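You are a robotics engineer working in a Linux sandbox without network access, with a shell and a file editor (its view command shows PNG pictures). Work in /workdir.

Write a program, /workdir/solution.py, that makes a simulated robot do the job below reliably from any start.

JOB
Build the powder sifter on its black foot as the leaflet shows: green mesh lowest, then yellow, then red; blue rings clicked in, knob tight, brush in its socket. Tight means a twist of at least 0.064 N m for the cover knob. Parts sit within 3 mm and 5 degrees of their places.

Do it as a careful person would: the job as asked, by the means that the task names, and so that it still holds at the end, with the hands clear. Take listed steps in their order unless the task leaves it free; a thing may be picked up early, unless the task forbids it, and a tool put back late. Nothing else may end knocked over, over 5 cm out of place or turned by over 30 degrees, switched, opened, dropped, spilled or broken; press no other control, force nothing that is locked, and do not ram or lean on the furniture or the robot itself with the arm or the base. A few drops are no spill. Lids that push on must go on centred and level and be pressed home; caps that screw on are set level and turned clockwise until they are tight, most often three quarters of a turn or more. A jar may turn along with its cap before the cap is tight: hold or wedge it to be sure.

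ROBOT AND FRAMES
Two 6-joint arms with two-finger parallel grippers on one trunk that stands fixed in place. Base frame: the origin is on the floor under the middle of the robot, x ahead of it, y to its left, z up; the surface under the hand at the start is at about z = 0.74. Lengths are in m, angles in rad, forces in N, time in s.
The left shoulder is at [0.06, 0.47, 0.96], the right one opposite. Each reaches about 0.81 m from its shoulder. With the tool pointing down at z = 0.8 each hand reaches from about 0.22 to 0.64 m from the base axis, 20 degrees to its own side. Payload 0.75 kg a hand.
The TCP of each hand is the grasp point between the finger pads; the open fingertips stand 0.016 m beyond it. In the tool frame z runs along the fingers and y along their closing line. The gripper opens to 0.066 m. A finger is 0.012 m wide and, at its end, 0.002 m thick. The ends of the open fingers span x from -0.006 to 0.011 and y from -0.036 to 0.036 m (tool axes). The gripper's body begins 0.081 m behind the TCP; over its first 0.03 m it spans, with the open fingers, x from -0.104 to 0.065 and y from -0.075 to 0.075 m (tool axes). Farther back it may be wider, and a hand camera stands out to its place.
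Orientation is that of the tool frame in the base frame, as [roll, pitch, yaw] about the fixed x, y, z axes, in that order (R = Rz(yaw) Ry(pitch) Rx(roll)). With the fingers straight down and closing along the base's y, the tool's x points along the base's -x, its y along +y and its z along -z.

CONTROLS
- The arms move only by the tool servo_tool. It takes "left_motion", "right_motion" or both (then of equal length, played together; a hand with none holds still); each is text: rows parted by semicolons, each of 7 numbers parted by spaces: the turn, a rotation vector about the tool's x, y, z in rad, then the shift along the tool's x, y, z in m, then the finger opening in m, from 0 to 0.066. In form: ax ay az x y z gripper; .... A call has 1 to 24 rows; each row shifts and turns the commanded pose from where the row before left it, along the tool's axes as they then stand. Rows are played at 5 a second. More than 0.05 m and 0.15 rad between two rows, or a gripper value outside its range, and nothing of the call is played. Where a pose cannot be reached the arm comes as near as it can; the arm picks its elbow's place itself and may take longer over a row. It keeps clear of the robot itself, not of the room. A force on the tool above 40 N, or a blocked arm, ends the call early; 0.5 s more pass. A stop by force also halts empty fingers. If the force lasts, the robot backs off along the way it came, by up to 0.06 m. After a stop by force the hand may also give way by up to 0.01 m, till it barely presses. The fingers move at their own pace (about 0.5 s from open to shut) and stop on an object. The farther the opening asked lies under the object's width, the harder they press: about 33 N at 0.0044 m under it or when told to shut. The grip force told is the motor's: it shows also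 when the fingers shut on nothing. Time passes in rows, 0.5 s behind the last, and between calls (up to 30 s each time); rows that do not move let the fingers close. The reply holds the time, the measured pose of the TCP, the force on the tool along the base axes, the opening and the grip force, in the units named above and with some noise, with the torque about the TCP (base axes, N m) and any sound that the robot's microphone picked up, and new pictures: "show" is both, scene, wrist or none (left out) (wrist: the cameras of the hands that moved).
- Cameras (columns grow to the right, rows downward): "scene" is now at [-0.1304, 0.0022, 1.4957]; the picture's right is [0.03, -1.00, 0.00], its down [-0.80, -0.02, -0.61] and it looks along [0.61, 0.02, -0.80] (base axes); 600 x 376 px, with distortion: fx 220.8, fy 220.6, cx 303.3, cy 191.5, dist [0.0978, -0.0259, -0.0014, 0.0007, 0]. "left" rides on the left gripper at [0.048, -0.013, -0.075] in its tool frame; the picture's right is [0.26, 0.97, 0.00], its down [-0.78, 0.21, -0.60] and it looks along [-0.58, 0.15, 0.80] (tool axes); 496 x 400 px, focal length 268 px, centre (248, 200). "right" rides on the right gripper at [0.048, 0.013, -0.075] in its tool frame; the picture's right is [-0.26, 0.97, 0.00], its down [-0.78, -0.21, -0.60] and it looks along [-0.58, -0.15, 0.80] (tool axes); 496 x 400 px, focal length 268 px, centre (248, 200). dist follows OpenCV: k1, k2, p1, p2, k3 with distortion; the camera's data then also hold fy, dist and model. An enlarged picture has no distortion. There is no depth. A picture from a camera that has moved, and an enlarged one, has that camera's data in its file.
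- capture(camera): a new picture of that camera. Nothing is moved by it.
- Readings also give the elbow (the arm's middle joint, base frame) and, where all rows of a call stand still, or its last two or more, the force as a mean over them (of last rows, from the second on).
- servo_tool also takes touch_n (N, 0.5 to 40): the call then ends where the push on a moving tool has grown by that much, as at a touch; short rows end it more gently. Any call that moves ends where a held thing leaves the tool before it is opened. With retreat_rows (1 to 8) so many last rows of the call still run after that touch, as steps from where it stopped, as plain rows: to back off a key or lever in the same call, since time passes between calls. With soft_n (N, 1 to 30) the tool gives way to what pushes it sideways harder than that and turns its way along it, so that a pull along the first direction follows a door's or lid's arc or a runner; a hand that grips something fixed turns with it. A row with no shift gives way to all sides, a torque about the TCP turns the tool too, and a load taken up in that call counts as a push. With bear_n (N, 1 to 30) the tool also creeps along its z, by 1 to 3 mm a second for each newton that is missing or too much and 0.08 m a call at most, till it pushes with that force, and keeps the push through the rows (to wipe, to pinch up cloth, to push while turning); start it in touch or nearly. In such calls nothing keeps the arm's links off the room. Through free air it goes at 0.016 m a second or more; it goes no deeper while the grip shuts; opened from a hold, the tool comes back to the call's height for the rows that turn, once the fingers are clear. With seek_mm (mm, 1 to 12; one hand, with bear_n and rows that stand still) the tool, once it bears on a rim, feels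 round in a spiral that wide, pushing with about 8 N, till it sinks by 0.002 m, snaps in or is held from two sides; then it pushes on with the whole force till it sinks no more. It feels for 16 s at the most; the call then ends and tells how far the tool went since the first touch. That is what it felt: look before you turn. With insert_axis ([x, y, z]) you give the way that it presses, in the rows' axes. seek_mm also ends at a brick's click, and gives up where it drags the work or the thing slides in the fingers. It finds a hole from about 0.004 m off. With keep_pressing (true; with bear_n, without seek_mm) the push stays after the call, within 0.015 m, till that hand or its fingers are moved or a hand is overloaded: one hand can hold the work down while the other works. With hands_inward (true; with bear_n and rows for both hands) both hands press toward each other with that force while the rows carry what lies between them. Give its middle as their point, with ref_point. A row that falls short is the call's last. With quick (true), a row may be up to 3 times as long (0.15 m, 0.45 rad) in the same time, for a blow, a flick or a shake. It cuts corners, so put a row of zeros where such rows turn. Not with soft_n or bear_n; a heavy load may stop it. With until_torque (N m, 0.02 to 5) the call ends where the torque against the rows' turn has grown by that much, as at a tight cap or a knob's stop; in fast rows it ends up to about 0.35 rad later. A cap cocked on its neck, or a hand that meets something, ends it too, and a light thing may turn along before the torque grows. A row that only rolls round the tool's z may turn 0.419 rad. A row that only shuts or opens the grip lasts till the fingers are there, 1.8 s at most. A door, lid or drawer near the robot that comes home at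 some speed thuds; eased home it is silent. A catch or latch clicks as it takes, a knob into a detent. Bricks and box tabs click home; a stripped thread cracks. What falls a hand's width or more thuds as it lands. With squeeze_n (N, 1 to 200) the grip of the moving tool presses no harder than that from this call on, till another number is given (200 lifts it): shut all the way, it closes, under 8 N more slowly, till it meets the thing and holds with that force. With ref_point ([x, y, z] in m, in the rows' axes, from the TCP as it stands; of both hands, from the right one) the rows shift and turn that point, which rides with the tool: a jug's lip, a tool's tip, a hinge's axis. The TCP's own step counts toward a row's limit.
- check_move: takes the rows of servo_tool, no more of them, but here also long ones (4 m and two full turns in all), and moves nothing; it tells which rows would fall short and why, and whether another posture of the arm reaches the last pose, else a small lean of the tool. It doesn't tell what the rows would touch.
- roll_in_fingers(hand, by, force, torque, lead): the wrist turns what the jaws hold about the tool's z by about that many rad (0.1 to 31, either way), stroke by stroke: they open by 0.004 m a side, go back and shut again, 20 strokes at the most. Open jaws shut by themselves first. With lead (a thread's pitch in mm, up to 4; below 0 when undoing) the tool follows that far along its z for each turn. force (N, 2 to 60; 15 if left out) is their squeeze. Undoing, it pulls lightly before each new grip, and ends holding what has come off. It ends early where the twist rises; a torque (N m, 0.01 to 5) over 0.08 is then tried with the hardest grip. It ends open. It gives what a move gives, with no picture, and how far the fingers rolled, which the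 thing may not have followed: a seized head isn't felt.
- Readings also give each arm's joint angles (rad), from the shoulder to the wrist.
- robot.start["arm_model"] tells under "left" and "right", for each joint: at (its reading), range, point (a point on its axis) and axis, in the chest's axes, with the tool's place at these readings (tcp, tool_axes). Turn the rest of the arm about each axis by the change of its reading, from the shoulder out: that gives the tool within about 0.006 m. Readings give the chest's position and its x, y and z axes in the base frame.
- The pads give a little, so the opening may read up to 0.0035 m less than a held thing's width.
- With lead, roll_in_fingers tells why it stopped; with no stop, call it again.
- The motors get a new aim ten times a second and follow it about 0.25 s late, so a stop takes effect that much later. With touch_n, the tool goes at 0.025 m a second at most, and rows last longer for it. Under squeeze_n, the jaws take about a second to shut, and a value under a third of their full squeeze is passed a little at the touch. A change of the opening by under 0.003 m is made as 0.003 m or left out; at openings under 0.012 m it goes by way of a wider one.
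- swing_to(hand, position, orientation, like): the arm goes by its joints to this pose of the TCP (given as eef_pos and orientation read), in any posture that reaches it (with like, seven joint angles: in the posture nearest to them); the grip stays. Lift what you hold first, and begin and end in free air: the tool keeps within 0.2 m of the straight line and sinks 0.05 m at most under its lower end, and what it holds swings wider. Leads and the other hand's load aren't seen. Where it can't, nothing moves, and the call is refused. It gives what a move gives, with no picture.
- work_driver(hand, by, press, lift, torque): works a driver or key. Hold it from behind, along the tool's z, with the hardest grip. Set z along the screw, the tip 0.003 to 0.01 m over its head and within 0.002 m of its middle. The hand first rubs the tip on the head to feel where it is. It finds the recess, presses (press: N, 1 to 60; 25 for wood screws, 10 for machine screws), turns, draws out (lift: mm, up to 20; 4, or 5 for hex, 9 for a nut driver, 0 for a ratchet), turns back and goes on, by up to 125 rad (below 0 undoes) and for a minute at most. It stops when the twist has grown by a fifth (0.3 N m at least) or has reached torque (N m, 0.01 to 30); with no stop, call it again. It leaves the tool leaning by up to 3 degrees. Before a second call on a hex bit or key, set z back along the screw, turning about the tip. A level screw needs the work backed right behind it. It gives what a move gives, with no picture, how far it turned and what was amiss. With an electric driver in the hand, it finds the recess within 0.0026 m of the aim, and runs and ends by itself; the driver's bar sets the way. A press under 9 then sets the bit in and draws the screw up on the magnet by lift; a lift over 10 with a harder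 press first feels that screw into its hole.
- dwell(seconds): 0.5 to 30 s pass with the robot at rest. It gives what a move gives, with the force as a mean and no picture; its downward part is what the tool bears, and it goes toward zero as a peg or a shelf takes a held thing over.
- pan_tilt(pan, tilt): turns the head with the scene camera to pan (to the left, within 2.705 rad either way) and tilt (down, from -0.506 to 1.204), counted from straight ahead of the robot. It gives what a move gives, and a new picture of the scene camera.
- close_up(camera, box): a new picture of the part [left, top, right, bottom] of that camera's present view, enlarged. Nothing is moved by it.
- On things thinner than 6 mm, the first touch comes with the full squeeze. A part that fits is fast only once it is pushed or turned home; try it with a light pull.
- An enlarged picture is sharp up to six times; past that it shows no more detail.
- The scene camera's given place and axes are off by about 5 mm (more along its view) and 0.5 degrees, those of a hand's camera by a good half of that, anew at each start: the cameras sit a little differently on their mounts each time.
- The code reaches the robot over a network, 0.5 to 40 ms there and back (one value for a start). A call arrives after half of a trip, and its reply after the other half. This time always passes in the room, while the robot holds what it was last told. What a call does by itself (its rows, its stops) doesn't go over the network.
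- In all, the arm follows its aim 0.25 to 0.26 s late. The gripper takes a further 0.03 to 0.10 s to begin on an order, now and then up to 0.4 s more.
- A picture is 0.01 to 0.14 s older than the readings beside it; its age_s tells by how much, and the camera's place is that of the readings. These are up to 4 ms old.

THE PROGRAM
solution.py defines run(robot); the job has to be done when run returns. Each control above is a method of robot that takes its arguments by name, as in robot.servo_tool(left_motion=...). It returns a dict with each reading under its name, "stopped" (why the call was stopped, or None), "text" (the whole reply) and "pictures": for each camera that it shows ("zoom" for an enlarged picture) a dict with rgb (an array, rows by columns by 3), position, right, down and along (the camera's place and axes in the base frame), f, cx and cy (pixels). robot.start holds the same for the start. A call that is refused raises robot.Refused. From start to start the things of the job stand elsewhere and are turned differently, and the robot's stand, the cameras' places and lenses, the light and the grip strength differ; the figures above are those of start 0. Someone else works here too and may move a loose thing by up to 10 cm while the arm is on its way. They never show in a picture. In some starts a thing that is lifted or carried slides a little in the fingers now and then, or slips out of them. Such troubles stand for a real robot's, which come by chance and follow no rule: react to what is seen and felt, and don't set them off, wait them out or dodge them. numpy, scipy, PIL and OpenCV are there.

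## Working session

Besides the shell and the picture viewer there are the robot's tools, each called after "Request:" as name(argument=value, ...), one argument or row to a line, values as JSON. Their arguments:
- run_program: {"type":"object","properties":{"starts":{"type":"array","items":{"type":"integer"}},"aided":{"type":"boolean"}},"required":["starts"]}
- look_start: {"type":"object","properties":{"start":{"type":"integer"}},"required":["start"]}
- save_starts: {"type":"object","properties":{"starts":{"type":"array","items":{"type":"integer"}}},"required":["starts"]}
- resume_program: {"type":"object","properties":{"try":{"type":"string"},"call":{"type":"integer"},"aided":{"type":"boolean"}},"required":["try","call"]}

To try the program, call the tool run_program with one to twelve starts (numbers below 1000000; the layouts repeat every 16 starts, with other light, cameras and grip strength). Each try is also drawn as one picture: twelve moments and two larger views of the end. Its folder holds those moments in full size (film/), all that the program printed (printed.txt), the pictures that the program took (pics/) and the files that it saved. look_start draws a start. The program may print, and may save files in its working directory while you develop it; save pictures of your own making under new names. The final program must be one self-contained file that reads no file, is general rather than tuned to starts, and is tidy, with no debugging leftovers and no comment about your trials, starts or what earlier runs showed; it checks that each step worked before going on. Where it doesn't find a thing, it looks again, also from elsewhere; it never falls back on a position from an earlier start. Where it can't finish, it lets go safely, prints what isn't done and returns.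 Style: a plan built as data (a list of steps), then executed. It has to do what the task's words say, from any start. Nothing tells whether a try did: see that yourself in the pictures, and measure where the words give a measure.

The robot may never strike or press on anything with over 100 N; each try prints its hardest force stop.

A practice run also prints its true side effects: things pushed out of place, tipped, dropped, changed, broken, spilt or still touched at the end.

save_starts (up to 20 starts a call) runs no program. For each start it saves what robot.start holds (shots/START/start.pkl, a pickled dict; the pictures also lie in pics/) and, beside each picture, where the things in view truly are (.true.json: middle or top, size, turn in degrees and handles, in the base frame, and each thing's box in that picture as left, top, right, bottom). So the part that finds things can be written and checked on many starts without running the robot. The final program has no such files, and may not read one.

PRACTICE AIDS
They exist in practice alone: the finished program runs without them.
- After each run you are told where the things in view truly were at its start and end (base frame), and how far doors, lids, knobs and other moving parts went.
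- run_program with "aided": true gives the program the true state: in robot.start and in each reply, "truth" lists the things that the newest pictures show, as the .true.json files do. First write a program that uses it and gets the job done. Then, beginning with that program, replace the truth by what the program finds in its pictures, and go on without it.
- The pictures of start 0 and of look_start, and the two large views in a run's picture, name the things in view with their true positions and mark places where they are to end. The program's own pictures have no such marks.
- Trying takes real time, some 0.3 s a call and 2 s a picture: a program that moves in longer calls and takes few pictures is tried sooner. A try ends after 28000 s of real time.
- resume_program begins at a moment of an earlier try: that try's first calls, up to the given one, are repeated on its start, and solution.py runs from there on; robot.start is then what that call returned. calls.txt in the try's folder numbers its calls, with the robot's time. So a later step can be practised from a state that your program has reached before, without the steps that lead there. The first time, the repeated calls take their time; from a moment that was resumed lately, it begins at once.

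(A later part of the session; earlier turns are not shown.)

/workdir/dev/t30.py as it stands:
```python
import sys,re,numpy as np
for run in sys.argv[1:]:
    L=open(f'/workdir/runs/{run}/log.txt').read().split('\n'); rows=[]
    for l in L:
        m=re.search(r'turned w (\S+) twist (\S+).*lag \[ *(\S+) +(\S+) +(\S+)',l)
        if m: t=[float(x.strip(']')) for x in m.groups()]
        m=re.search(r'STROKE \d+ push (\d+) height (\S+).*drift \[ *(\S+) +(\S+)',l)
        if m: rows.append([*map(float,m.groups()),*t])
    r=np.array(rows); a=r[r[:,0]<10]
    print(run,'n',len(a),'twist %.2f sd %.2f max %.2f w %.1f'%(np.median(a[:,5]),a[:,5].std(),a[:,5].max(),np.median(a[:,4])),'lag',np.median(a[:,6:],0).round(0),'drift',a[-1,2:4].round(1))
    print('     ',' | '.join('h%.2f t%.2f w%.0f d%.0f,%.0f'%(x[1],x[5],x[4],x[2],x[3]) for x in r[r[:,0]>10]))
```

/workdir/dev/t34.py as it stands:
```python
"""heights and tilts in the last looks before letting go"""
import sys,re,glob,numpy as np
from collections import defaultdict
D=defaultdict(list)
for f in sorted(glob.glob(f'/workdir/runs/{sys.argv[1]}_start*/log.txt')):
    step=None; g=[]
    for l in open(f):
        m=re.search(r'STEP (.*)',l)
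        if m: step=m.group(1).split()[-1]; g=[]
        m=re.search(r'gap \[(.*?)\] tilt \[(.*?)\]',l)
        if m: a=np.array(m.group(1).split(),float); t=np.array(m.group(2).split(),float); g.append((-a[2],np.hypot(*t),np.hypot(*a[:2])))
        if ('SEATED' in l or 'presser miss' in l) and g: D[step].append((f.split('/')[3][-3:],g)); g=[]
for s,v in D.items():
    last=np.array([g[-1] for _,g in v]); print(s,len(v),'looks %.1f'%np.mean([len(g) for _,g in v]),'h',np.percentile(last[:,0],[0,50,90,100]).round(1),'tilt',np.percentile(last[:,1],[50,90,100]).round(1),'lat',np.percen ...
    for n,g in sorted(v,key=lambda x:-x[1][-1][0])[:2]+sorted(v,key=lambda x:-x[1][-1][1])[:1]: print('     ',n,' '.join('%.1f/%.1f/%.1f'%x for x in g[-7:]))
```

```bash
cd /workdir/dev; for r in $(cd ../runs; ls -d 022_start*); do echo == $r; grep -e SETBACK -e CENTRE -e 's\] OFFSET' -e 'no sight' ../runs/$r/log.txt | cut -c1-130; done
```

```text
== 022_start299
[73 84s] SETBACK the right arm was stopped on its way
[548 650s] SETBACK the red mesh catches on the frame
[558 662s] SETBACK the right arm does not reach
[809 953s] OFFSET [-0.7786 -0.4221  1.7417]
[1066 1324s] CENTRE drift [-4.1587  0.9242 -0.    ] trim [ 0.1379 -1.9897  0.    ]
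[1074 1337s] CENTRE drift [-0.9824  2.035  -0.    ] trim [ 3.     -2.7291  0.    ]
[1082 1351s] CENTRE drift [-1.6866  2.8589 -0.    ] trim [ 3. -3.  0.]
[1090 1364s] CENTRE drift [-5.2692 -2.4955 -0.    ] trim [ 3. -3.  0.]
[1098 1378s] CENTRE drift [-1.7681  2.1559 -0.    ] trim [ 3.     -1.7523  0.    ]
[1122 1411s]    no sight see_twofold the socket is not seen in its place
[1153 1438s] OFFSET [-5.8147  0.5602 -1.6292]
[1235 1506s] CENTRE drift [ 1.4781 -0.4292 -0.    ] trim [ 2.9074 -0.2801  0.    ]
[1243 1520s] CENTRE drift [ 1.6898 -0.2339 -0.    ] trim [1.7249 0.0633 0.    ]
[1251 1533s] CENTRE drift [ 1.4036  0.1529 -0.    ] trim [0.711  0.2036 0.    ]
[1259 1546s] CENTRE drift [ 0.083  -0.0433 -0.    ] trim [-0.1311  0.1119  0.    ]
[1272 1559s] OFFSET [-1.568   1.6646 -2.9606]
[1354 1628s] CENTRE drift [-0.51    0.3151 -0.    ] trim [ 0.784  -0.8323  0.    ]
[1367 1640s] OFFSET [-0.3207  0.0363 -2.6725]
== 022_start300
[140 165s] SETBACK the ring is not where it was
[642 742s] OFFSET [-3.6075 -1.5135  1.8851]
[879 1054s] CENTRE drift [-1.6007 -3.955  -0.    ] trim [-0.3783  0.4129  0.    ]
[887 1066s] CENTRE drift [ 0.3836 -3.5693 -0.    ] trim [0.9023 3.     0.    ]
[895 1079s] CENTRE drift [ 0.2301 -2.926  -0.    ] trim [0.6721 3.     0.    ]
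[903 1091s] CENTRE drift [ 0.6434 -4.0557 -0.    ] trim [0.5341 3.     0.    ]
[911 1104s] CENTRE drift [ 0.04   -4.4237 -0.    ] trim [0.2124 3.     0.    ]
[939 1138s]    no sight see_twofold the socket is out of sight
[963 1163s]    no sight see_twofold the socket is out of sight
[964 1163s]    no sight see_twofold the socket is not seen in its place
[967 1167s]    no sight see_twofold the foot is not seen in its place
[968 1167s]    no sight see_twofold the foot is not seen in its place
[1009 1207s] SETBACK the foot is not seen in its place
[1019 1215s] OFFSET [-0.6988 -4.7936 -0.9747]
[1095 1276s] CENTRE drift [ 1.5764  1.06   -0.    ] trim [0.3494 2.3968 0.    ]
[1103 1288s] CENTRE drift [-0.5785  1.6526 -0.    ] trim [-0.9117  1.5488  0.    ]
[1111 1300s] CENTRE drift [-0.0807  1.474  -0.    ] trim [-0.5646  0.5572  0.    ]
[1119 1313s] CENTRE drift [-0.8102 -0.0013 -0.    ] trim [-0.5162 -0.3271  0.    ]
[1127 1325s] CENTRE drift [0.3361 0.3787 0.    ] trim [-0.1111 -0.3265  0.    ]
[1140 1338s] OFFSET [-0.2534  0.669  -1.0583]
== 022_start301
[64 70s] SETBACK the frame is not where it was
[654 754s] OFFSET [-2.8786  0.8007  1.8084]
[917 1099s] CENTRE drift [ 3.0922  0.1246 -0.    ] trim [2.0693 0.8949 0.    ]
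[925 1112s] CENTRE drift [ 3.3386 -0.1609 -0.    ] trim [-0.4045  0.7952  0.    ]
[933 1124s] CENTRE drift [ 1.7084  0.2873 -0.    ] trim [-2.4077  0.8918  0.    ]
[941 1136s] CENTRE drift [ 1.8638  0.2715 -0.    ] trim [-3.      0.7194  0.    ]
[949 1148s] CENTRE drift [ 2.6856  0.5027 -0.    ] trim [-3.      0.5836  0.    ]
[975 1182s]    no sight see_twofold the socket is not seen in its place
[1006 1210s] OFFSET [ 2.6417  0.8132 -1.285 ]
[1009 1213s] SETBACK the knob is not seen on the cover
[1020 1222s] OFFSET [ 2.616   0.8203 -1.0962]
[1087 1277s] CENTRE drift [ 0.7913 -0.6648 -0.    ] trim [-1.308  -0.4102  0.    ]
[1095 1289s] CENTRE drift [-0.0909 -0.4225 -0.    ] trim [-1.941   0.1217  0.    ]
[1108 1301s] OFFSET [-0.2495 -0.2619 -1.0601]
== 022_start302
[99 111s] SETBACK the mesh is not where it was
[682 771s] OFFSET [-2.5732  2.5558  2.0108]
[920 1087s] CENTRE drift [ 0.9383  0.4064 -0.    ] trim [0.3259 0.1747 0.    ]
[928 1100s] CENTRE drift [ 0.8444  1.5012 -0.    ] trim [-0.4247 -0.1505  0.    ]
[936 1112s] CENTRE drift [ 0.6523  0.8019 -0.    ] trim [-0.9314 -1.0512  0.    ]
[944 1125s] CENTRE drift [ 0.5277  0.2814 -0.    ] trim [-1.3228 -1.5324  0.    ]
[968 1154s]    no sight see_twofold the socket is out of sight
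[1002 1184s] OFFSET [-3.3576 -2.7381 -4.1859]
[1079 1247s] CENTRE drift [ 0.5994 -2.7184 -0.    ] trim [1.6788 1.3691 0.    ]
[1087 1259s] CENTRE drift [ 0.536  -1.9098  0.    ] trim [1.1993 3.     0.    ]
[1095 1272s] CENTRE drift [-0.2007 -0.7532  0.    ] trim [0.8777 3.     0.    ]
[1103 1284s] CENTRE drift [ 0.2841 -0.8941 -0.    ] trim [0.9982 3.     0.    ]
[1111 1297s] CENTRE drift [ 0.0343 -0.4782  0.    ] trim [0.8561 3.     0.    ]
[1124 1308s] OFFSET [ 2.4244  1.1707 -0.9138]
[1201 1372s] CENTRE drift [-0.1319  0.6773 -0.    ] trim [-1.2122 -0.5853  0.    ]
[1214 1383s] OFFSET [ 1.3216  2.2436 -0.9894]
[1291 1444s] CENTRE drift [ 0.7368 -0.0523 -0.    ] trim [-0.6608 -1.1218  0.    ]
[1299 1457s] CENTRE drift [-1.1427  0.1838 -0.    ] trim [-1.2502 -1.08    0.    ]
[1307 1469s] CENTRE drift [ 0.2388 -0.9801  0.    ] trim [-0.5646 -1.1902  0.    ]
[1315 1482s] CENTRE drift [-0.8376  0.8617 -0.    ] trim [-0.7079 -0.6022  0.    ]
[1323 1494s] CENTRE drift [ 0.2551 -0.7587  0.    ] trim [-0.2891 -1.0331  0.    ]
== 022_start303
[652 774s] OFFSET [-4.0709  1.5985  1.9699]
[915 1123s] CENTRE drift [-2.4543  3.1047 -0.    ] trim [1.3225 1.2677 0.    ]
[923 1135s] CENTRE drift [-2.5897  1.6449 -0.    ] trim [ 3.     -1.2161  0.    ]
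[931 1147s] CENTRE drift [-2.1111  0.3034 -0.    ] trim [ 3.    -2.203  0.   ]
[939 1159s] CENTRE drift [-2.0201  0.032  -0.    ] trim [ 3.     -2.3851  0.    ]
[947 1170s] CENTRE drift [-2.2293 -0.1197 -0.    ] trim [ 3.     -2.4011  0.    ]
[1021 1251s] OFFSET [-2.2658  0.0537 -1.0548]
[1088 1307s] CENTRE drift [ 0.3014 -0.5838 -0.    ] trim [ 1.1329 -0.0268  0.    ]
[1101 1319s] OFFSET [ 0.0931 -0.6315 -1.0216]
== 022_start305
[247 289s] SETBACK the frame is not where it was
[671 784s] OFFSET [-4.8248  1.2646  2.0057]
[941 1154s] CENTRE drift [ 0.1722  1.2274 -0.    ] trim [-0.2296  0.7306  0.    ]
[949 1167s] CENTRE drift [-0.5976  1.1989 -0.    ] trim [-0.3673 -0.2513  0.    ]
[957 1178s] CENTRE drift [-0.5198  1.3927 -0.    ] trim [-0.0088 -0.9707  0.    ]
[965 1190s] CENTRE drift [-0.946   0.1914 -0.    ] trim [ 0.3031 -1.8063  0.    ]
[973 1203s] CENTRE drift [-0.7782 -0.9493 -0.    ] trim [ 0.7761 -1.902   0.    ]
[1023 1260s]    no sight see_twofold the socket is not seen in its place
[1024 1260s]    no sight see_twofold the socket is not seen in its place
[1055 1288s] OFFSET [-1.7498  1.2272 -1.1686]
[1122 1344s] CENTRE drift [-0.852   0.4294 -0.    ] trim [ 0.8749 -0.6136  0.    ]
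[1130 1356s] CENTRE drift [ 0.0222  0.4511 -0.    ] trim [ 1.5565 -0.9571  0.    ]
[1143 1369s] OFFSET [ 0.167  -0.1292 -1.0995]
== 022_start306
[617 734s] OFFSET [-1.8601  2.4492  1.7346]
[880 1097s] CENTRE drift [-0.842   2.5664 -0.    ] trim [1.0686 1.0265 0.    ]
[888 1110s] CENTRE drift [-1.4595  0.751  -0.    ] trim [ 1.7422 -1.0266  0.    ]
[896 1122s] CENTRE drift [-0.0328  0.2718 -0.    ] trim [ 2.6179 -1.4772  0.    ]
[958 1184s] OFFSET [-0.1108  1.3134 -1.1314]
== 022_start307
[588 685s] OFFSET [-2.0155  2.1066  1.9664]
[858 1057s] CENTRE drift [-0.8136 -0.3542 -0.    ] trim [-0.3731 -0.9141  0.    ]
[866 1069s] CENTRE drift [ 0.5138 -0.4602 -0.    ] trim [ 0.2778 -0.6307  0.    ]
[912 1124s]    no sight see_twofold the socket is not seen in its place
[913 1124s]    no sight see_twofold the socket is not seen in its place
[950 1159s] OFFSET [ 0.131  -0.4764 -1.1385]
== 022_start312
[524 637s] SETBACK there is no way to press with both hands
[544 660s] SETBACK there is no way to press with both hands
[772 944s] OFFSET [-2.1567  4.7845  1.9162]
[1125 1370s] CENTRE drift [ 0.5976 -1.5101 -0.    ] trim [-0.2567 -0.3318  0.    ]
[1133 1380s] CENTRE drift [-0.4075 -1.086  -0.    ] trim [-0.7348  0.8763  0.    ]
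[1141 1391s] CENTRE drift [-0.8024 -1.4011 -0.    ] trim [-0.4903  1.5279  0.    ]
[1149 1401s] CENTRE drift [-1.4966 -0.7556 -0.    ] trim [-0.0089  2.3686  0.    ]
[1157 1411s] CENTRE drift [-1.4869 -0.3954 -0.    ] trim [0.7395 2.7464 0.    ]
[1213 1470s] OFFSET [-0.7418 -0.3151 -1.3084]
== 022_start313
[240 275s] SETBACK the frame is not where it was
[257 292s] SETBACK the frame is not where it was
[457 525s] SETBACK the frame is not where it was
[478 549s] SETBACK the frame is not where it was
[841 987s] OFFSET [-4.2549  3.0986  1.8046]
[1070 1302s] CENTRE drift [-3.0176 -1.7379 -0.    ] trim [-0.8891  0.3586  0.    ]
[1078 1315s] CENTRE drift [ 0.019  -0.6323 -0.    ] trim [1.525  1.7489 0.    ]
[1161 1405s] OFFSET [-0.7569 -1.3174 -1.1917]
== 022_start314
[598 695s] OFFSET [-2.627   3.8187  1.8778]
[836 1018s] CENTRE drift [ 0.3388 -3.437  -0.    ] trim [0.0772 0.3002 0.    ]
[844 1031s] CENTRE drift [ 0.6229 -1.6266 -0.    ] trim [-0.1938  3.      0.    ]
[852 1044s] CENTRE drift [ 0.1058 -1.2969 -0.    ] trim [-0.5675  3.      0.    ]
[860 1057s] CENTRE drift [ 0.274  -2.3764 -0.    ] trim [-0.631  3.     0.   ]
[868 1069s] CENTRE drift [-0.6634 -2.4645 -0.    ] trim [-0.768  3.     0.   ]
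[936 1145s] OFFSET [-1.0172 -1.003  -1.1422]
== 022_start320
[671 798s] OFFSET [2.5106 2.0689 1.867 ]
[894 1100s] CENTRE drift [ 1.5497 -0.2731 -0.    ] trim [-1.2124 -1.1258  0.    ]
[902 1114s] CENTRE drift [ 3.1134 -0.9796 -0.    ] trim [-2.4521 -0.9073  0.    ]
[910 1127s] CENTRE drift [ 3.7011 -0.3888 -0.    ] trim [-3.     -0.3195  0.    ]
[918 1140s] CENTRE drift [ 3.6282  0.0112 -0.    ] trim [-3.     -0.0862  0.    ]
[926 1154s] CENTRE drift [ 3.9624 -0.3717 -0.    ] trim [-3.     -0.0918  0.    ]
[991 1226s] OFFSET [ 8.0989 -4.9946  5.1565]
[1074 1293s] CENTRE drift [ 7.3129 -2.6161  0.    ] trim [-3.      2.4973  0.    ]
[1082 1307s] CENTRE drift [ 4.2648 -0.6238  0.    ] trim [-3.  3.  0.]
[1090 1320s] CENTRE drift [4.0941 0.2039 0.    ] trim [-3.  3.  0.]
[1098 1334s] CENTRE drift [4.0492 1.122  0.    ] trim [-3.      2.8777  0.    ]
[1106 1348s] CENTRE drift [ 6.1891 -1.0151  0.    ] trim [-3.      2.3166  0.    ]
[1120 1364s] OFFSET [ 1.4861  2.8506 -0.9411]
[1203 1432s] CENTRE drift [-3.0367 -0.2382 -0.    ] trim [-0.7431 -1.4253  0.    ]
[1211 1445s] CENTRE drift [ 0.147   0.1018 -0.    ] trim [ 1.6863 -1.2347  0.    ]
[1224 1457s] OFFSET [ 0.2536 -0.0437 -1.0401]
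```

```bash
cd /workdir/dev; for r in $(cd ../runs; ls -d 022_start*); do python t30.py $r 2>/dev/null; done; python t34.py 022
```

```text
022_start299 n 20 twist 0.14 sd 0.03 max 0.20 w 23.1 lag [ 1. -0. -6.] drift [-1.8  2.1]
      h1.69 t0.20 w23 d-2,-1 | h0.40 t0.20 w23 d-1,2 | h0.15 t0.24 w22 d-2,1 | h-0.06 t0.30 w22 d-2,3 | h0.02 t0.27 w23 d-0,4
022_start300 n 20 twist 0.12 sd 0.03 max 0.17 w 24.4 lag [-3.  1. -2.] drift [ 0.1 -2.2]
      h0.41 t0.12 w24 d-0,-2 | h0.19 t0.21 w24 d0,-2 | h0.15 t0.33 w23 d1,-1
022_start301 n 24 twist 0.15 sd 0.04 max 0.24 w 23.5 lag [ 1. -1. -4.] drift [-0.6  0.3]
      h0.41 t0.23 w22 d-1,-0 | h0.23 t0.16 w23 d2,0 | h0.11 t0.36 w23 d-1,-0 | h0.06 t0.32 w21 d-4,-2
022_start302 n 20 twist 0.08 sd 0.02 max 0.13 w 24.1 lag [-0.  1. -2.] drift [-0.   0.8]
      h0.26 t0.03 w23 d-0,1 | h-0.04 t0.27 w23 d-1,-0 | h0.01 t0.27 w24 d-1,-0
022_start303 n 25 twist 0.14 sd 0.04 max 0.24 w 23.5 lag [-0. -0. -4.] drift [-2.2  0.5]
      h0.26 t0.20 w22 d-3,0 | h0.20 t0.28 w21 d-4,-3 | h0.21 t0.32 w20 d-3,-3
022_start305 n 25 twist 0.14 sd 0.02 max 0.19 w 23.4 lag [ 2. -1. -1.] drift [-0.2 -0.1]
      h0.26 t0.07 w23 d-1,-1 | h0.14 t0.20 w22 d-1,0 | h0.17 t0.30 w23 d-1,-1 | h0.15 t0.22 w20 d0,-1
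022_start306 n 25 twist 0.12 sd 0.03 max 0.21 w 23.4 lag [ 1. -1. -1.] drift [-3.1 -0.3]
      h0.36 t0.16 w23 d1,-0 | h0.25 t0.26 w23 d-0,0 | h0.17 t0.28 w21 d-2,-2
022_start307 n 26 twist 0.14 sd 0.03 max 0.21 w 23.3 lag [ 0. -0. -4.] drift [-0.8 -0.9]
      h0.23 t0.20 w22 d-1,-1 | h0.19 t0.31 w22 d-1,-0 | h0.19 t0.33 w23 d1,2
022_start312 n 40 twist 0.12 sd 0.03 max 0.21 w 24.4 lag [-4. -1. -1.] drift [-0.8 -0.1]
      h0.30 t0.14 w24 d1,-0 | h0.21 t0.29 w24 d1,1 | h0.22 t0.33 w23 d1,1
022_start313 n 19 twist 0.13 sd 0.02 max 0.17 w 24.3 lag [-3.  1. -2.] drift [ 1.4 -0. ]
      h0.22 t0.28 w23 d0,-2 | h0.23 t0.28 w23 d2,-1
022_start314 n 21 twist 0.12 sd 0.02 max 0.17 w 24.4 lag [-1. -1. -2.] drift [ 0.2 -1.3]
      h0.14 t0.29 w23 d0,-1 | h0.11 t0.34 w23 d-0,-1
022_start320 n 18 twist 0.10 sd 0.03 max 0.15 w 24.2 lag [-0. -1. -1.] drift [ 3.8 -1. ]
      h0.08 t0.20 w25 d4,-0 | h0.02 t0.26 w23 d2,2
pan 12 looks 5.1 h [0.7 1.8 2.5 2.9] tilt [0.4 0.7 1. ] lat [1.  1.5 1.9]
      320 52.6/4.5/2.5 21.9/0.4/4.3 12.9/0.6/2.5 11.8/0.5/1.0 2.9/0.7/1.1
      305 50.4/3.4/8.6 24.8/0.8/5.3 9.5/0.2/1.0 2.5/0.5/1.5
      300 37.6/3.4/9.3 24.5/0.7/4.0 11.3/0.2/0.8 2.2/1.0/0.7
frame 36 looks 5.6 h [0.4 1.7 2.8 3. ] tilt [0.3 0.6 0.9] lat [1.  1.5 1.8]
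      299 42.2/1.8/3.2 17.2/0.2/2.8 13.4/0.4/1.2 11.6/0.5/0.3 3.0/0.6/0.9
      306 47.8/2.9/3.4 19.8/0.6/5.0 10.1/0.1/0.5 3.0/0.1/0.4
      301 38.7/4.8/10.1 21.2/0.6/1.0 12.1/0.9/2.1 4.0/1.0/2.1 0.8/0.9/1.4
mesh 36 looks 7.8 h [-1.2  1.1  2.   2.7] tilt [0.3 0.5 0.8] lat [0.9 1.6 1.8]
      299 49.0/2.2/13.5 26.6/0.5/5.3 15.2/0.2/0.7 5.1/0.0/1.7 2.7/0.1/1.8
      306 50.3/2.0/4.3 28.5/0.9/4.3 14.7/0.2/0.3 4.2/0.5/1.0 2.5/0.3/0.7
      300 49.3/3.3/10.1 27.2/1.0/4.7 16.1/0.3/0.4 5.8/0.2/1.2 1.6/0.8/1.6
ring 36 looks 6.3 h [0.9 2.7 3.8 4. ] tilt [0.3 0.5 1.2] lat [0.8 1.4 1.8]
      312 41.1/7.2/10.2 20.4/0.6/0.9 12.6/0.1/0.9 5.0/0.4/1.4 4.0/1.2/1.8
      305 44.8/3.6/3.9 19.4/0.7/2.1 11.1/0.5/1.7 10.7/0.4/1.1 13.2/0.2/0.6 4.4/0.3/0.8 3.9/0.3/1.7
      312 41.1/7.2/10.2 20.4/0.6/0.9 12.6/0.1/0.9 5.0/0.4/1.4 4.0/1.2/1.8
sweeper 36 looks 7.0 h [4.2 6.3 7.5 7.8] tilt [0.7 2.  2.6] lat [0.9 1.5 2. ]
      314 54.6/3.7/4.0 32.0/1.9/1.3 22.7/2.1/0.4 12.8/2.3/1.1 7.8/2.6/1.3
      314 58.5/2.4/6.3 33.0/0.8/4.2 20.3/0.4/0.9 11.2/0.3/0.2 7.7/0.2/0.3
      305 15.8/0.8/1.2 23.0/1.4/0.9 55.8/3.1/6.6 23.2/0.9/3.2 21.7/0.5/0.3 12.4/0.6/0.6 6.5/2.6/0.9
cover 12 looks 4.6 h [0.4 2.2 2.8 2.9] tilt [0.4 0.7 0.7] lat [1.  1.6 1.7]
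      312 44.4/5.9/13.3 19.8/0.4/4.0 9.8/0.2/1.7 8.0/0.5/1.0 2.9/0.7/1.7
      305 41.4/3.3/6.0 21.2/0.9/3.0 10.7/0.3/0.3 2.8/0.7/0.9
      312 44.4/5.9/13.3 19.8/0.4/4.0 9.8/0.2/1.7 8.0/0.5/1.0 2.9/0.7/1.7
knob 12 looks 5.7 h [5.5 6.2 6.4 7.7] tilt [0.4 0.8 0.8] lat [0.5 1.7 1.9]
      299 13.4/0.2/0.9 11.6/0.2/1.6 11.6/2.0/1.8 11.9/2.2/1.4 11.9/2.3/1.1 9.4/2.1/0.9 7.7/0.3/1.9
      300 49.4/2.9/7.5 25.9/1.0/2.8 14.1/0.2/1.2 15.2/0.1/0.6 6.4/0.3/0.2
      303 52.5/2.5/6.5 22.1/0.7/2.6 17.8/0.1/3.1 16.1/0.4/1.2 13.5/0.1/1.1 8.3/0.4/0.4 6.1/0.8/0.3
brush 12 looks 10.0 h [2.5 5.9 6.8 7.4] tilt [1.3 3.5 3.8] lat [0.7 1.6 1.9]
      313 33.7/1.8/1.6 30.9/1.6/1.6 33.1/3.9/1.0 36.1/2.3/1.6 22.8/2.0/2.8 14.5/3.2/1.0 7.4/0.9/0.9
      306 63.7/3.4/3.4 39.0/1.2/1.0 31.3/3.4/2.7 21.4/0.7/0.5 11.8/0.4/0.2 6.8/0.2/0.9
      312 71.4/4.0/7.6 43.0/1.5/3.1 33.4/0.2/0.9 23.9/0.4/0.3 13.9/2.2/0.8 4.1/3.8/1.4
```

```bash
cd /workdir/dev; cat t29.py; python t31.py CENTRE 022_start299 | cut -c1-150; grep -e OFFSET ../runs/022_start299/log.txt | cut -c1-150;  python t31.py 'stroke' 022_start320 | cut -c1-150; grep -e OFFSET ../runs/022_start320/log.txt | cut -c1-150
```

```text
import sys,re,numpy as np,pickle
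np.set_printoptions(precision=1,suppress=True,linewidth=220)
XY = {0: (.55, -.11), 5: (.6, -.11), 11: (.6, -.11), 6: (.55, -.01), 8: (.65, -.01), 9: (.6, -.06), 12: (.6, -.06), 10: (.6, .04), 14: (.6, .04)}
def footof(run):
    X,Y=XY.get(int(run.split('start')[1])%16,(.6,-.01)); return np.array([X-0.06,Y])
def at(R,view,name,F):
    for v in R['views'][view::-1][:3]:
        k=[np.array(o['centre']) for o in v['truth'] or [] if name in o['name'] and np.hypot(*(np.array(o['centre'][:2])-F))<0.02]
        if k: return (max(k,key=lambda c:c[2])[:2]-F)*1e3
    return np.full(2,np.nan)
if __name__=='__main__':
  for run in sys.argv[1:]:
    R=pickle.load(open(f'/workdir/runs/{run}/rec.pkl','rb')); F=footof(run)
    L=open(f'/workdir/runs/{run}/log.txt').read().split('\n'); view=0; out=[]; n=0
    for l in L:
        m=re.search(r'fit#(\d+) v(\d+) ',l)
        if m: view=int(m.group(2))
        if '] OFFSET' in l: print('==',run,'OFFSET',l.split('OFFSET')[1][:18],'true knob',at(R,view,'knob',F),'pan',at(R,view,'pan',F))
        if 'STROKE' in l:
            h=re.search(r'push (\d+) height (\S+) twist (\S+) drift \[ *(\S+) +(\S+).*trim \[ *(\S+) +(\S+)',l).groups()
            out.append('%s h%s t%s d(%.1f %.1f) tr(%.1f %.1f) T%s'%(*h[:3],*map(float,h[3:]),at(R,view,'knob',F)))
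    for o in out[0:1]+out[2:-4:4]+out[-4:]: print('    ',o)
== 022_start299
   1354 station/station/station :: pan 0,-1 f1 0,-1 f3 2,-1 f2 2,0 cov 3,-2
[803 947s]    OFFSET left [-0.6998 -0.5067  1.6243] 0.7168807240200203 [0.3764 0.0263 0.9511]
[809 953s]    OFFSET right [-1.7688 -0.9294  1.9911] 0.5546720905401383 [ 0.3623 -0.1948  0.9632]
[809 953s] OFFSET [-0.7786 -0.4221  1.7417]
[1148 1434s]    OFFSET left [-5.832   0.3436 -1.4569] 0.649777213129409 [0.3754 0.0301 0.9625]
[1153 1438s]    OFFSET right [-4.5474  1.4076 -2.005 ] 0.5465502960539408 [ 0.3635 -0.1914  0.9647]
[1153 1438s] OFFSET [-5.8147  0.5602 -1.6292]
[1266 1553s]    OFFSET left [ 1.2339 -0.6793 -1.3858] 0.6690235226807313 [0.3744 0.0287 0.9639]
[1272 1559s]    OFFSET right [ 5.3067  5.4004 -5.6345] 0.5152424407067001 [ 0.3665 -0.1872  0.963 ]
[1272 1559s] OFFSET [-1.568   1.6646 -2.9606]
[1361 1635s]    OFFSET left [ 2.2156 -2.0385 -1.6557] 0.6549156130002335 [0.3741 0.0282 0.9638]
[1367 1640s]    OFFSET right [ 4.7057  2.7367 -4.5928] 0.5539609987299174 [ 0.3659 -0.1881  0.9643]
[1367 1640s] OFFSET [-0.3207  0.0363 -2.6725]
== 022_start320
   1203 station/station/station :: pan 0,1 f2 -1,1 f1 0,1 f3 -2,1 cov -3,0
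   1211 CENTRE :: pan 0,1 f2 -1,1 f1 0,1 f3 0,1 cov 0,1
[665 792s]    OFFSET left [1.9058 2.8202 1.9563] 0.6361860115709832 [0.3435 0.0497 0.969 ]
[671 798s]    OFFSET right [3.9132 3.0099 1.7538] 0.6756980620934447 [ 0.3193 -0.2217  0.9695]
[671 798s] OFFSET [2.5106 2.0689 1.867 ]
[986 1222s]    OFFSET left [ 5.118  -2.1861 -1.1717] 0.5438632602290752 [0.3441 0.0491 0.9677]
[991 1226s]    OFFSET right [ -4.1578 -14.6115  14.0082] 0.5370072332201948 [ 0.3199 -0.2212  0.9708]
[991 1226s] OFFSET [ 8.0989 -4.9946  5.1565]
[1114 1358s]    OFFSET left [ 3.13    1.1422 -1.1811] 0.5886846205250321 [0.3428 0.0496 0.9669]
[1120 1364s]    OFFSET right [ 2.5524  3.6866 -1.1224] 0.626620377396206 [ 0.3196 -0.2216  0.9695]
[1120 1364s] OFFSET [ 1.4861  2.8506 -0.9411]
[1218 1451s]    OFFSET left [ 0.7867 -0.6649 -1.1739] 0.6041484196023184 [0.3428 0.0494 0.9676]
[1224 1457s]    OFFSET right [ 1.4624  0.8005 -1.1849] 0.5866355071934032 [ 0.319  -0.222   0.9684]
[1224 1457s] OFFSET [ 0.2536 -0.0437 -1.0401]
```

```bash
cd /workdir/dev; cat t32.py; cat dbg.py; grep -B6 -e '\[1367 1640s\] OFFSET' ../runs/022_start299/log.txt | cut -c1-200;  grep -B6 -e '\[991 1226s\] OFFSET' ../runs/022_start320/log.txt | cut -c1-200; grep -B9 -e '\[1002 1184s\] OFFSET' ../runs/022_start302/log.txt | cut -c1-200
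```

```text
"""overlay of the best fit of each shape per view, also for in-hand fits: t32.py RUN views [cols] [k]"""
from lib import *
run=sys.argv[1]; rec=load(run)
S={s.name:s for s in (FOOT,SOCKET,PAN,FRAME,RING,MESH,SWEEPER,COVER,KNOB,BRUSH)}
ims=[]
for i in map(int,sys.argv[2].split(',')):
    v=getview(run,rec,i); fits=[f for f in rec['fits'] if f['view']==i]; items=[]
    for name in sorted(set(f['shape'] for f in fits)):
        f=max([f for f in fits if f['shape']==name],key=lambda f:f['score']); p=Pose(*f['pose'])
        print(i,v.camera,name,p.p,'%.2f'%f['score'])
        if norm(p.p)<0.05:
            lean=float(sys.argv[5])*DEG; p=Pose(*rec['views'][i]['tool'])*Grasp(S[name],0,lean,0).tool.inverse()*p
        items.append((S[name],p))
    ims.append(draw(v,items,k=float(sys.argv[4]) if len(sys.argv)>4 else 1.4,label='v%d'%i,gamma=0.7))
sheet(ims,int(sys.argv[3]) if len(sys.argv)>3 else 2)

import pickle, time
np.set_printoptions(precision=4, suppress=True, linewidth=220)
REC = dict(views=[], fits=[], arm=[], calls=[])
STATE = dict(n=0, t=0, on=False, truth={})
def log(*a):
    if STATE['on']:
        with open('log.txt', 'a') as f:
            print('[%d %.0fs]' % (STATE['n'], STATE['t']), *a, file=f)
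def pp(p): return (p.p.copy(), p.R.copy())
def record_view(rig, camera, view):
    if not STATE['on']: return
    view.id = len(REC['views'])
    cv2.imwrite('v%03d.png' % view.id, view.rgb[..., ::-1])
    REC['views'].append(dict(camera=camera, call=STATE['n'], pose=pp(view.pose), f=view.f, centre=view.centre, dist=view.dist,
        arms={s: (pp(a.pose), a.joints, a.width) for s, a in rig.arms.items()}, truth=rig.reading.get('truth')))
    if view.blinds: REC['views'][-1]['tool'] = pp(view.blinds[0][1])
def record_fit(shape, guess, view, shift, tilt, hiders, r):
    if not STATE['on']: return
    REC['fits'].append(dict(shape=shape.name, guess=pp(guess), view=getattr(view, 'id', -1), shift=shift, tilt=tilt, hiders=[(s.name, pp(p)) for s, p in hiders], pose=pp(r.pose), score=r.score))
    log('   fit#%d v%d %s' % (len(REC['fits']) - 1, getattr(view, 'id', -1), shape.name), 'p', np.round(r.pose.p, 4), 'd', np.round((r.pose.p - guess.p) * 1e3, 1), 'ax', np.round(r.pose.axis[:2] / DEG, 1), 'sc %.2f n %d' % (r.score, r.count), 'err %.2f %.2f' % (norm(r.error[:3]) * 1e3, norm(r.error[3:]) / DEG))
def record_arm(arm, kind):
    if not STATE['on']: return
    REC['arm'].append(dict(side=arm.side, kind=kind, call=STATE['n'], aim=pp(arm.aim), qa=arm.model.joints(arm.aim, arm.joints), q=arm.joints, pose=pp(arm.pose), force=arm.read('wrist_force'), torque=arm.read('ft_torque'), width=arm.width, stopped=arm.rig.reading['stopped']))
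class Spy:
    def __init__(s, robot):
        s._r = robot; s.start = robot.start; s.Refused = robot.Refused; STATE['on'] = True
    def __getattr__(s, name):
        def f(**k):
            STATE['n'] += 1
            try: r = getattr(s._r, name)(**k)
            except s.Refused as e:
                log('REFUSED', name, e); raise
            STATE['t'] = r.get('t', STATE['t'])
            extra = [l for l in r['text'].split('\n') if l and not l.startswith(('t:', 'left_', 'right_', 'chest', 'head pan', 'stops so far')) and 'joints allow' not in l]
            if extra and name not in ('capture', 'close_up'): log('   TEXT', name, extra)
            for o in r.get('truth') or []: pass
            REC['calls'].append((name, k, {a: b for a, b in r.items() if a not in ('pictures', 'text')}))
            return r
        return f
def dump():
    pickle.dump(REC, open('rec.pkl', 'wb'))
def spied(main):
    def run(robot):
        t = time.time()
        try: main(Spy(robot))
        except Exception:
            import traceback; log(traceback.format_exc()); print(traceback.format_exc()[-120:])
        finally:
            log('real time %.0f' % (time.time() - t)); dump()
    return run
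[1366 1640s]    fit#1196 v458 foot p [ 0.5401 -0.1017  0.7537] d [-0.7  0.   1.7] ax [-0.2 -0.5] sc 0.46 n 237 err 1.07 0.42
[1366 1640s]    fit#1197 v458 foot p [ 0.5494 -0.0958  0.7543] d [ 4.9  3.5 -2.2] ax [ 0.1 -1. ] sc 0.25 n 134 err 2.46 0.72
[1367 1640s]    fit#1198 v459 knob p [ 0.5455 -0.099   0.9408] d [ 4.7  2.8 -0.6] ax [-0.5  0.8] sc 0.55 n 247 err 0.36 0.18
[1367 1640s]    fit#1199 v459 knob p [ 0.5455 -0.099   0.9408] d [ 4.9  2.2 -4.7] ax [-0.5  0.8] sc 0.55 n 247 err 0.36 0.19
[1367 1640s]    fit#1200 v459 knob p [ 0.5485 -0.0973  0.9407] d [ 4.2 11.6 -0.3] ax [-0.6  0.8] sc 0.53 n 224 err 0.47 0.19
[1367 1640s]    OFFSET right [ 4.7057  2.7367 -4.5928] 0.5539609987299174 [ 0.3659 -0.1881  0.9643]
[1367 1640s] OFFSET [-0.3207  0.0363 -2.6725]
[990 1226s]    fit#807 v330 foot p [ 0.4865 -0.1062  0.751 ] d [ 0.   0.5 -1. ] ax [ 0.5 -0.1] sc 0.42 n 321 err 0.28 0.23
[990 1226s]    fit#808 v330 foot p [ 0.4981 -0.0984  0.7478] d [ 7.3  7.3 -8.4] ax [ 0.5 -0. ] sc 0.31 n 198 err 0.40 0.33
[991 1226s]    fit#809 v331 knob p [ 0.4918 -0.1058  0.9445] d [ 4.   2.9 -0.5] ax [ 0.2 -0.1] sc 0.55 n 241 err 0.39 0.19
[991 1226s]    fit#810 v331 knob p [ 0.4823 -0.1214  0.9594] d [-11.   -5.4   3.9] ax [-0.8 -0.1] sc 0.54 n 254 err 0.48 0.13
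[991 1226s]    fit#811 v331 knob p [ 0.4918 -0.1058  0.9445] d [ 7.8 -3.  -4.8] ax [ 0.2 -0.1] sc 0.55 n 241 err 0.39 0.19
[991 1226s]    OFFSET right [ -4.1578 -14.6115  14.0082] 0.5370072332201948 [ 0.3199 -0.2212  0.9708]
[991 1226s] OFFSET [ 8.0989 -4.9946  5.1565]
[1000 1184s]    fit#917 v355 foot p [0.5313 0.0427 0.7526] d [-3.9 -3.5 -0.4] ax [-0.1 -1.4] sc 0.43 n 300 err 0.48 0.37
[1000 1184s]    fit#918 v355 foot p [0.5313 0.0427 0.7525] d [ 7.6  4.8 15.5] ax [-0.1 -1.4] sc 0.43 n 298 err 0.46 0.36
[1000 1184s]    fit#919 v355 foot p [0.5403 0.0576 0.7673] d [-8.   2.4 -3.5] ax [-0.1 -3.5] sc 0.17 n 162 err 4.08 1.65
[1001 1184s]    fit#920 v356 foot p [0.5395 0.0373 0.7516] d [-0.1 -0.5  0.5] ax [0.1 0.3] sc 0.47 n 387 err 0.23 0.20
[1001 1184s]    fit#921 v356 foot p [0.5395 0.0373 0.7516] d [-3.2 -3.6 -4.1] ax [0.1 0.3] sc 0.47 n 387 err 0.23 0.20
[1002 1184s]    fit#922 v357 knob p [0.5412 0.0392 0.9441] d [ 1.3  0.5 -0.3] ax [0.6 0.5] sc 0.58 n 258 err 0.35 0.17
[1002 1184s]    fit#923 v357 knob p [0.5412 0.0392 0.9441] d [-2.5  5.1 -0.1] ax [0.6 0.5] sc 0.58 n 258 err 0.35 0.17
[1002 1184s]    fit#924 v357 knob p [0.5347 0.045  0.9441] d [ 2.1 -2.7  0.2] ax [0.3 0.6] sc 0.27 n 245 err 0.65 0.30
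[1002 1184s]    OFFSET right [ 0.8253  1.0267 -1.326 ] 0.580534607490337 [ 0.3814 -0.0927  0.9654]
[1002 1184s] OFFSET [-3.3576 -2.7381 -4.1859]
```

```bash
cd /workdir/dev; python t32.py 022_start299 457,458,459 3 1.1; cp ../pics/m.png /tmp/a.png; python t32.py 022_start320 329,330,331 3 1.1; cp ../pics/m.png /tmp/b.png;  python t32.py 022_start302 352,353,354 3 1.1; python - <<'E'
import cv2,numpy as np
ims=[cv2.imread(f) for f in ('/tmp/a.png','/tmp/b.png','/workdir/pics/m.png')]
w=min(i.shape[1] for i in ims); cv2.imwrite('/workdir/pics/m.png',np.vstack([i[:,:w] for i in ims]))
E
```

```text
457 right foot [ 0.5413 -0.1014  0.7503] 0.56
458 right foot [ 0.5401 -0.1017  0.7537] 0.46
459 right knob [ 0.5455 -0.099   0.9408] 0.55
329 right foot [ 0.487  -0.0916  0.7692] 0.55
330 right foot [ 0.4865 -0.1062  0.751 ] 0.42
331 right knob [ 0.4918 -0.1058  0.9445] 0.55
352 left foot [0.5365 0.0385 0.759 ] 0.45
353 left foot [0.5402 0.0384 0.752 ] 0.39
354 left knob [0.5442 0.0305 0.9374] 0.49
```

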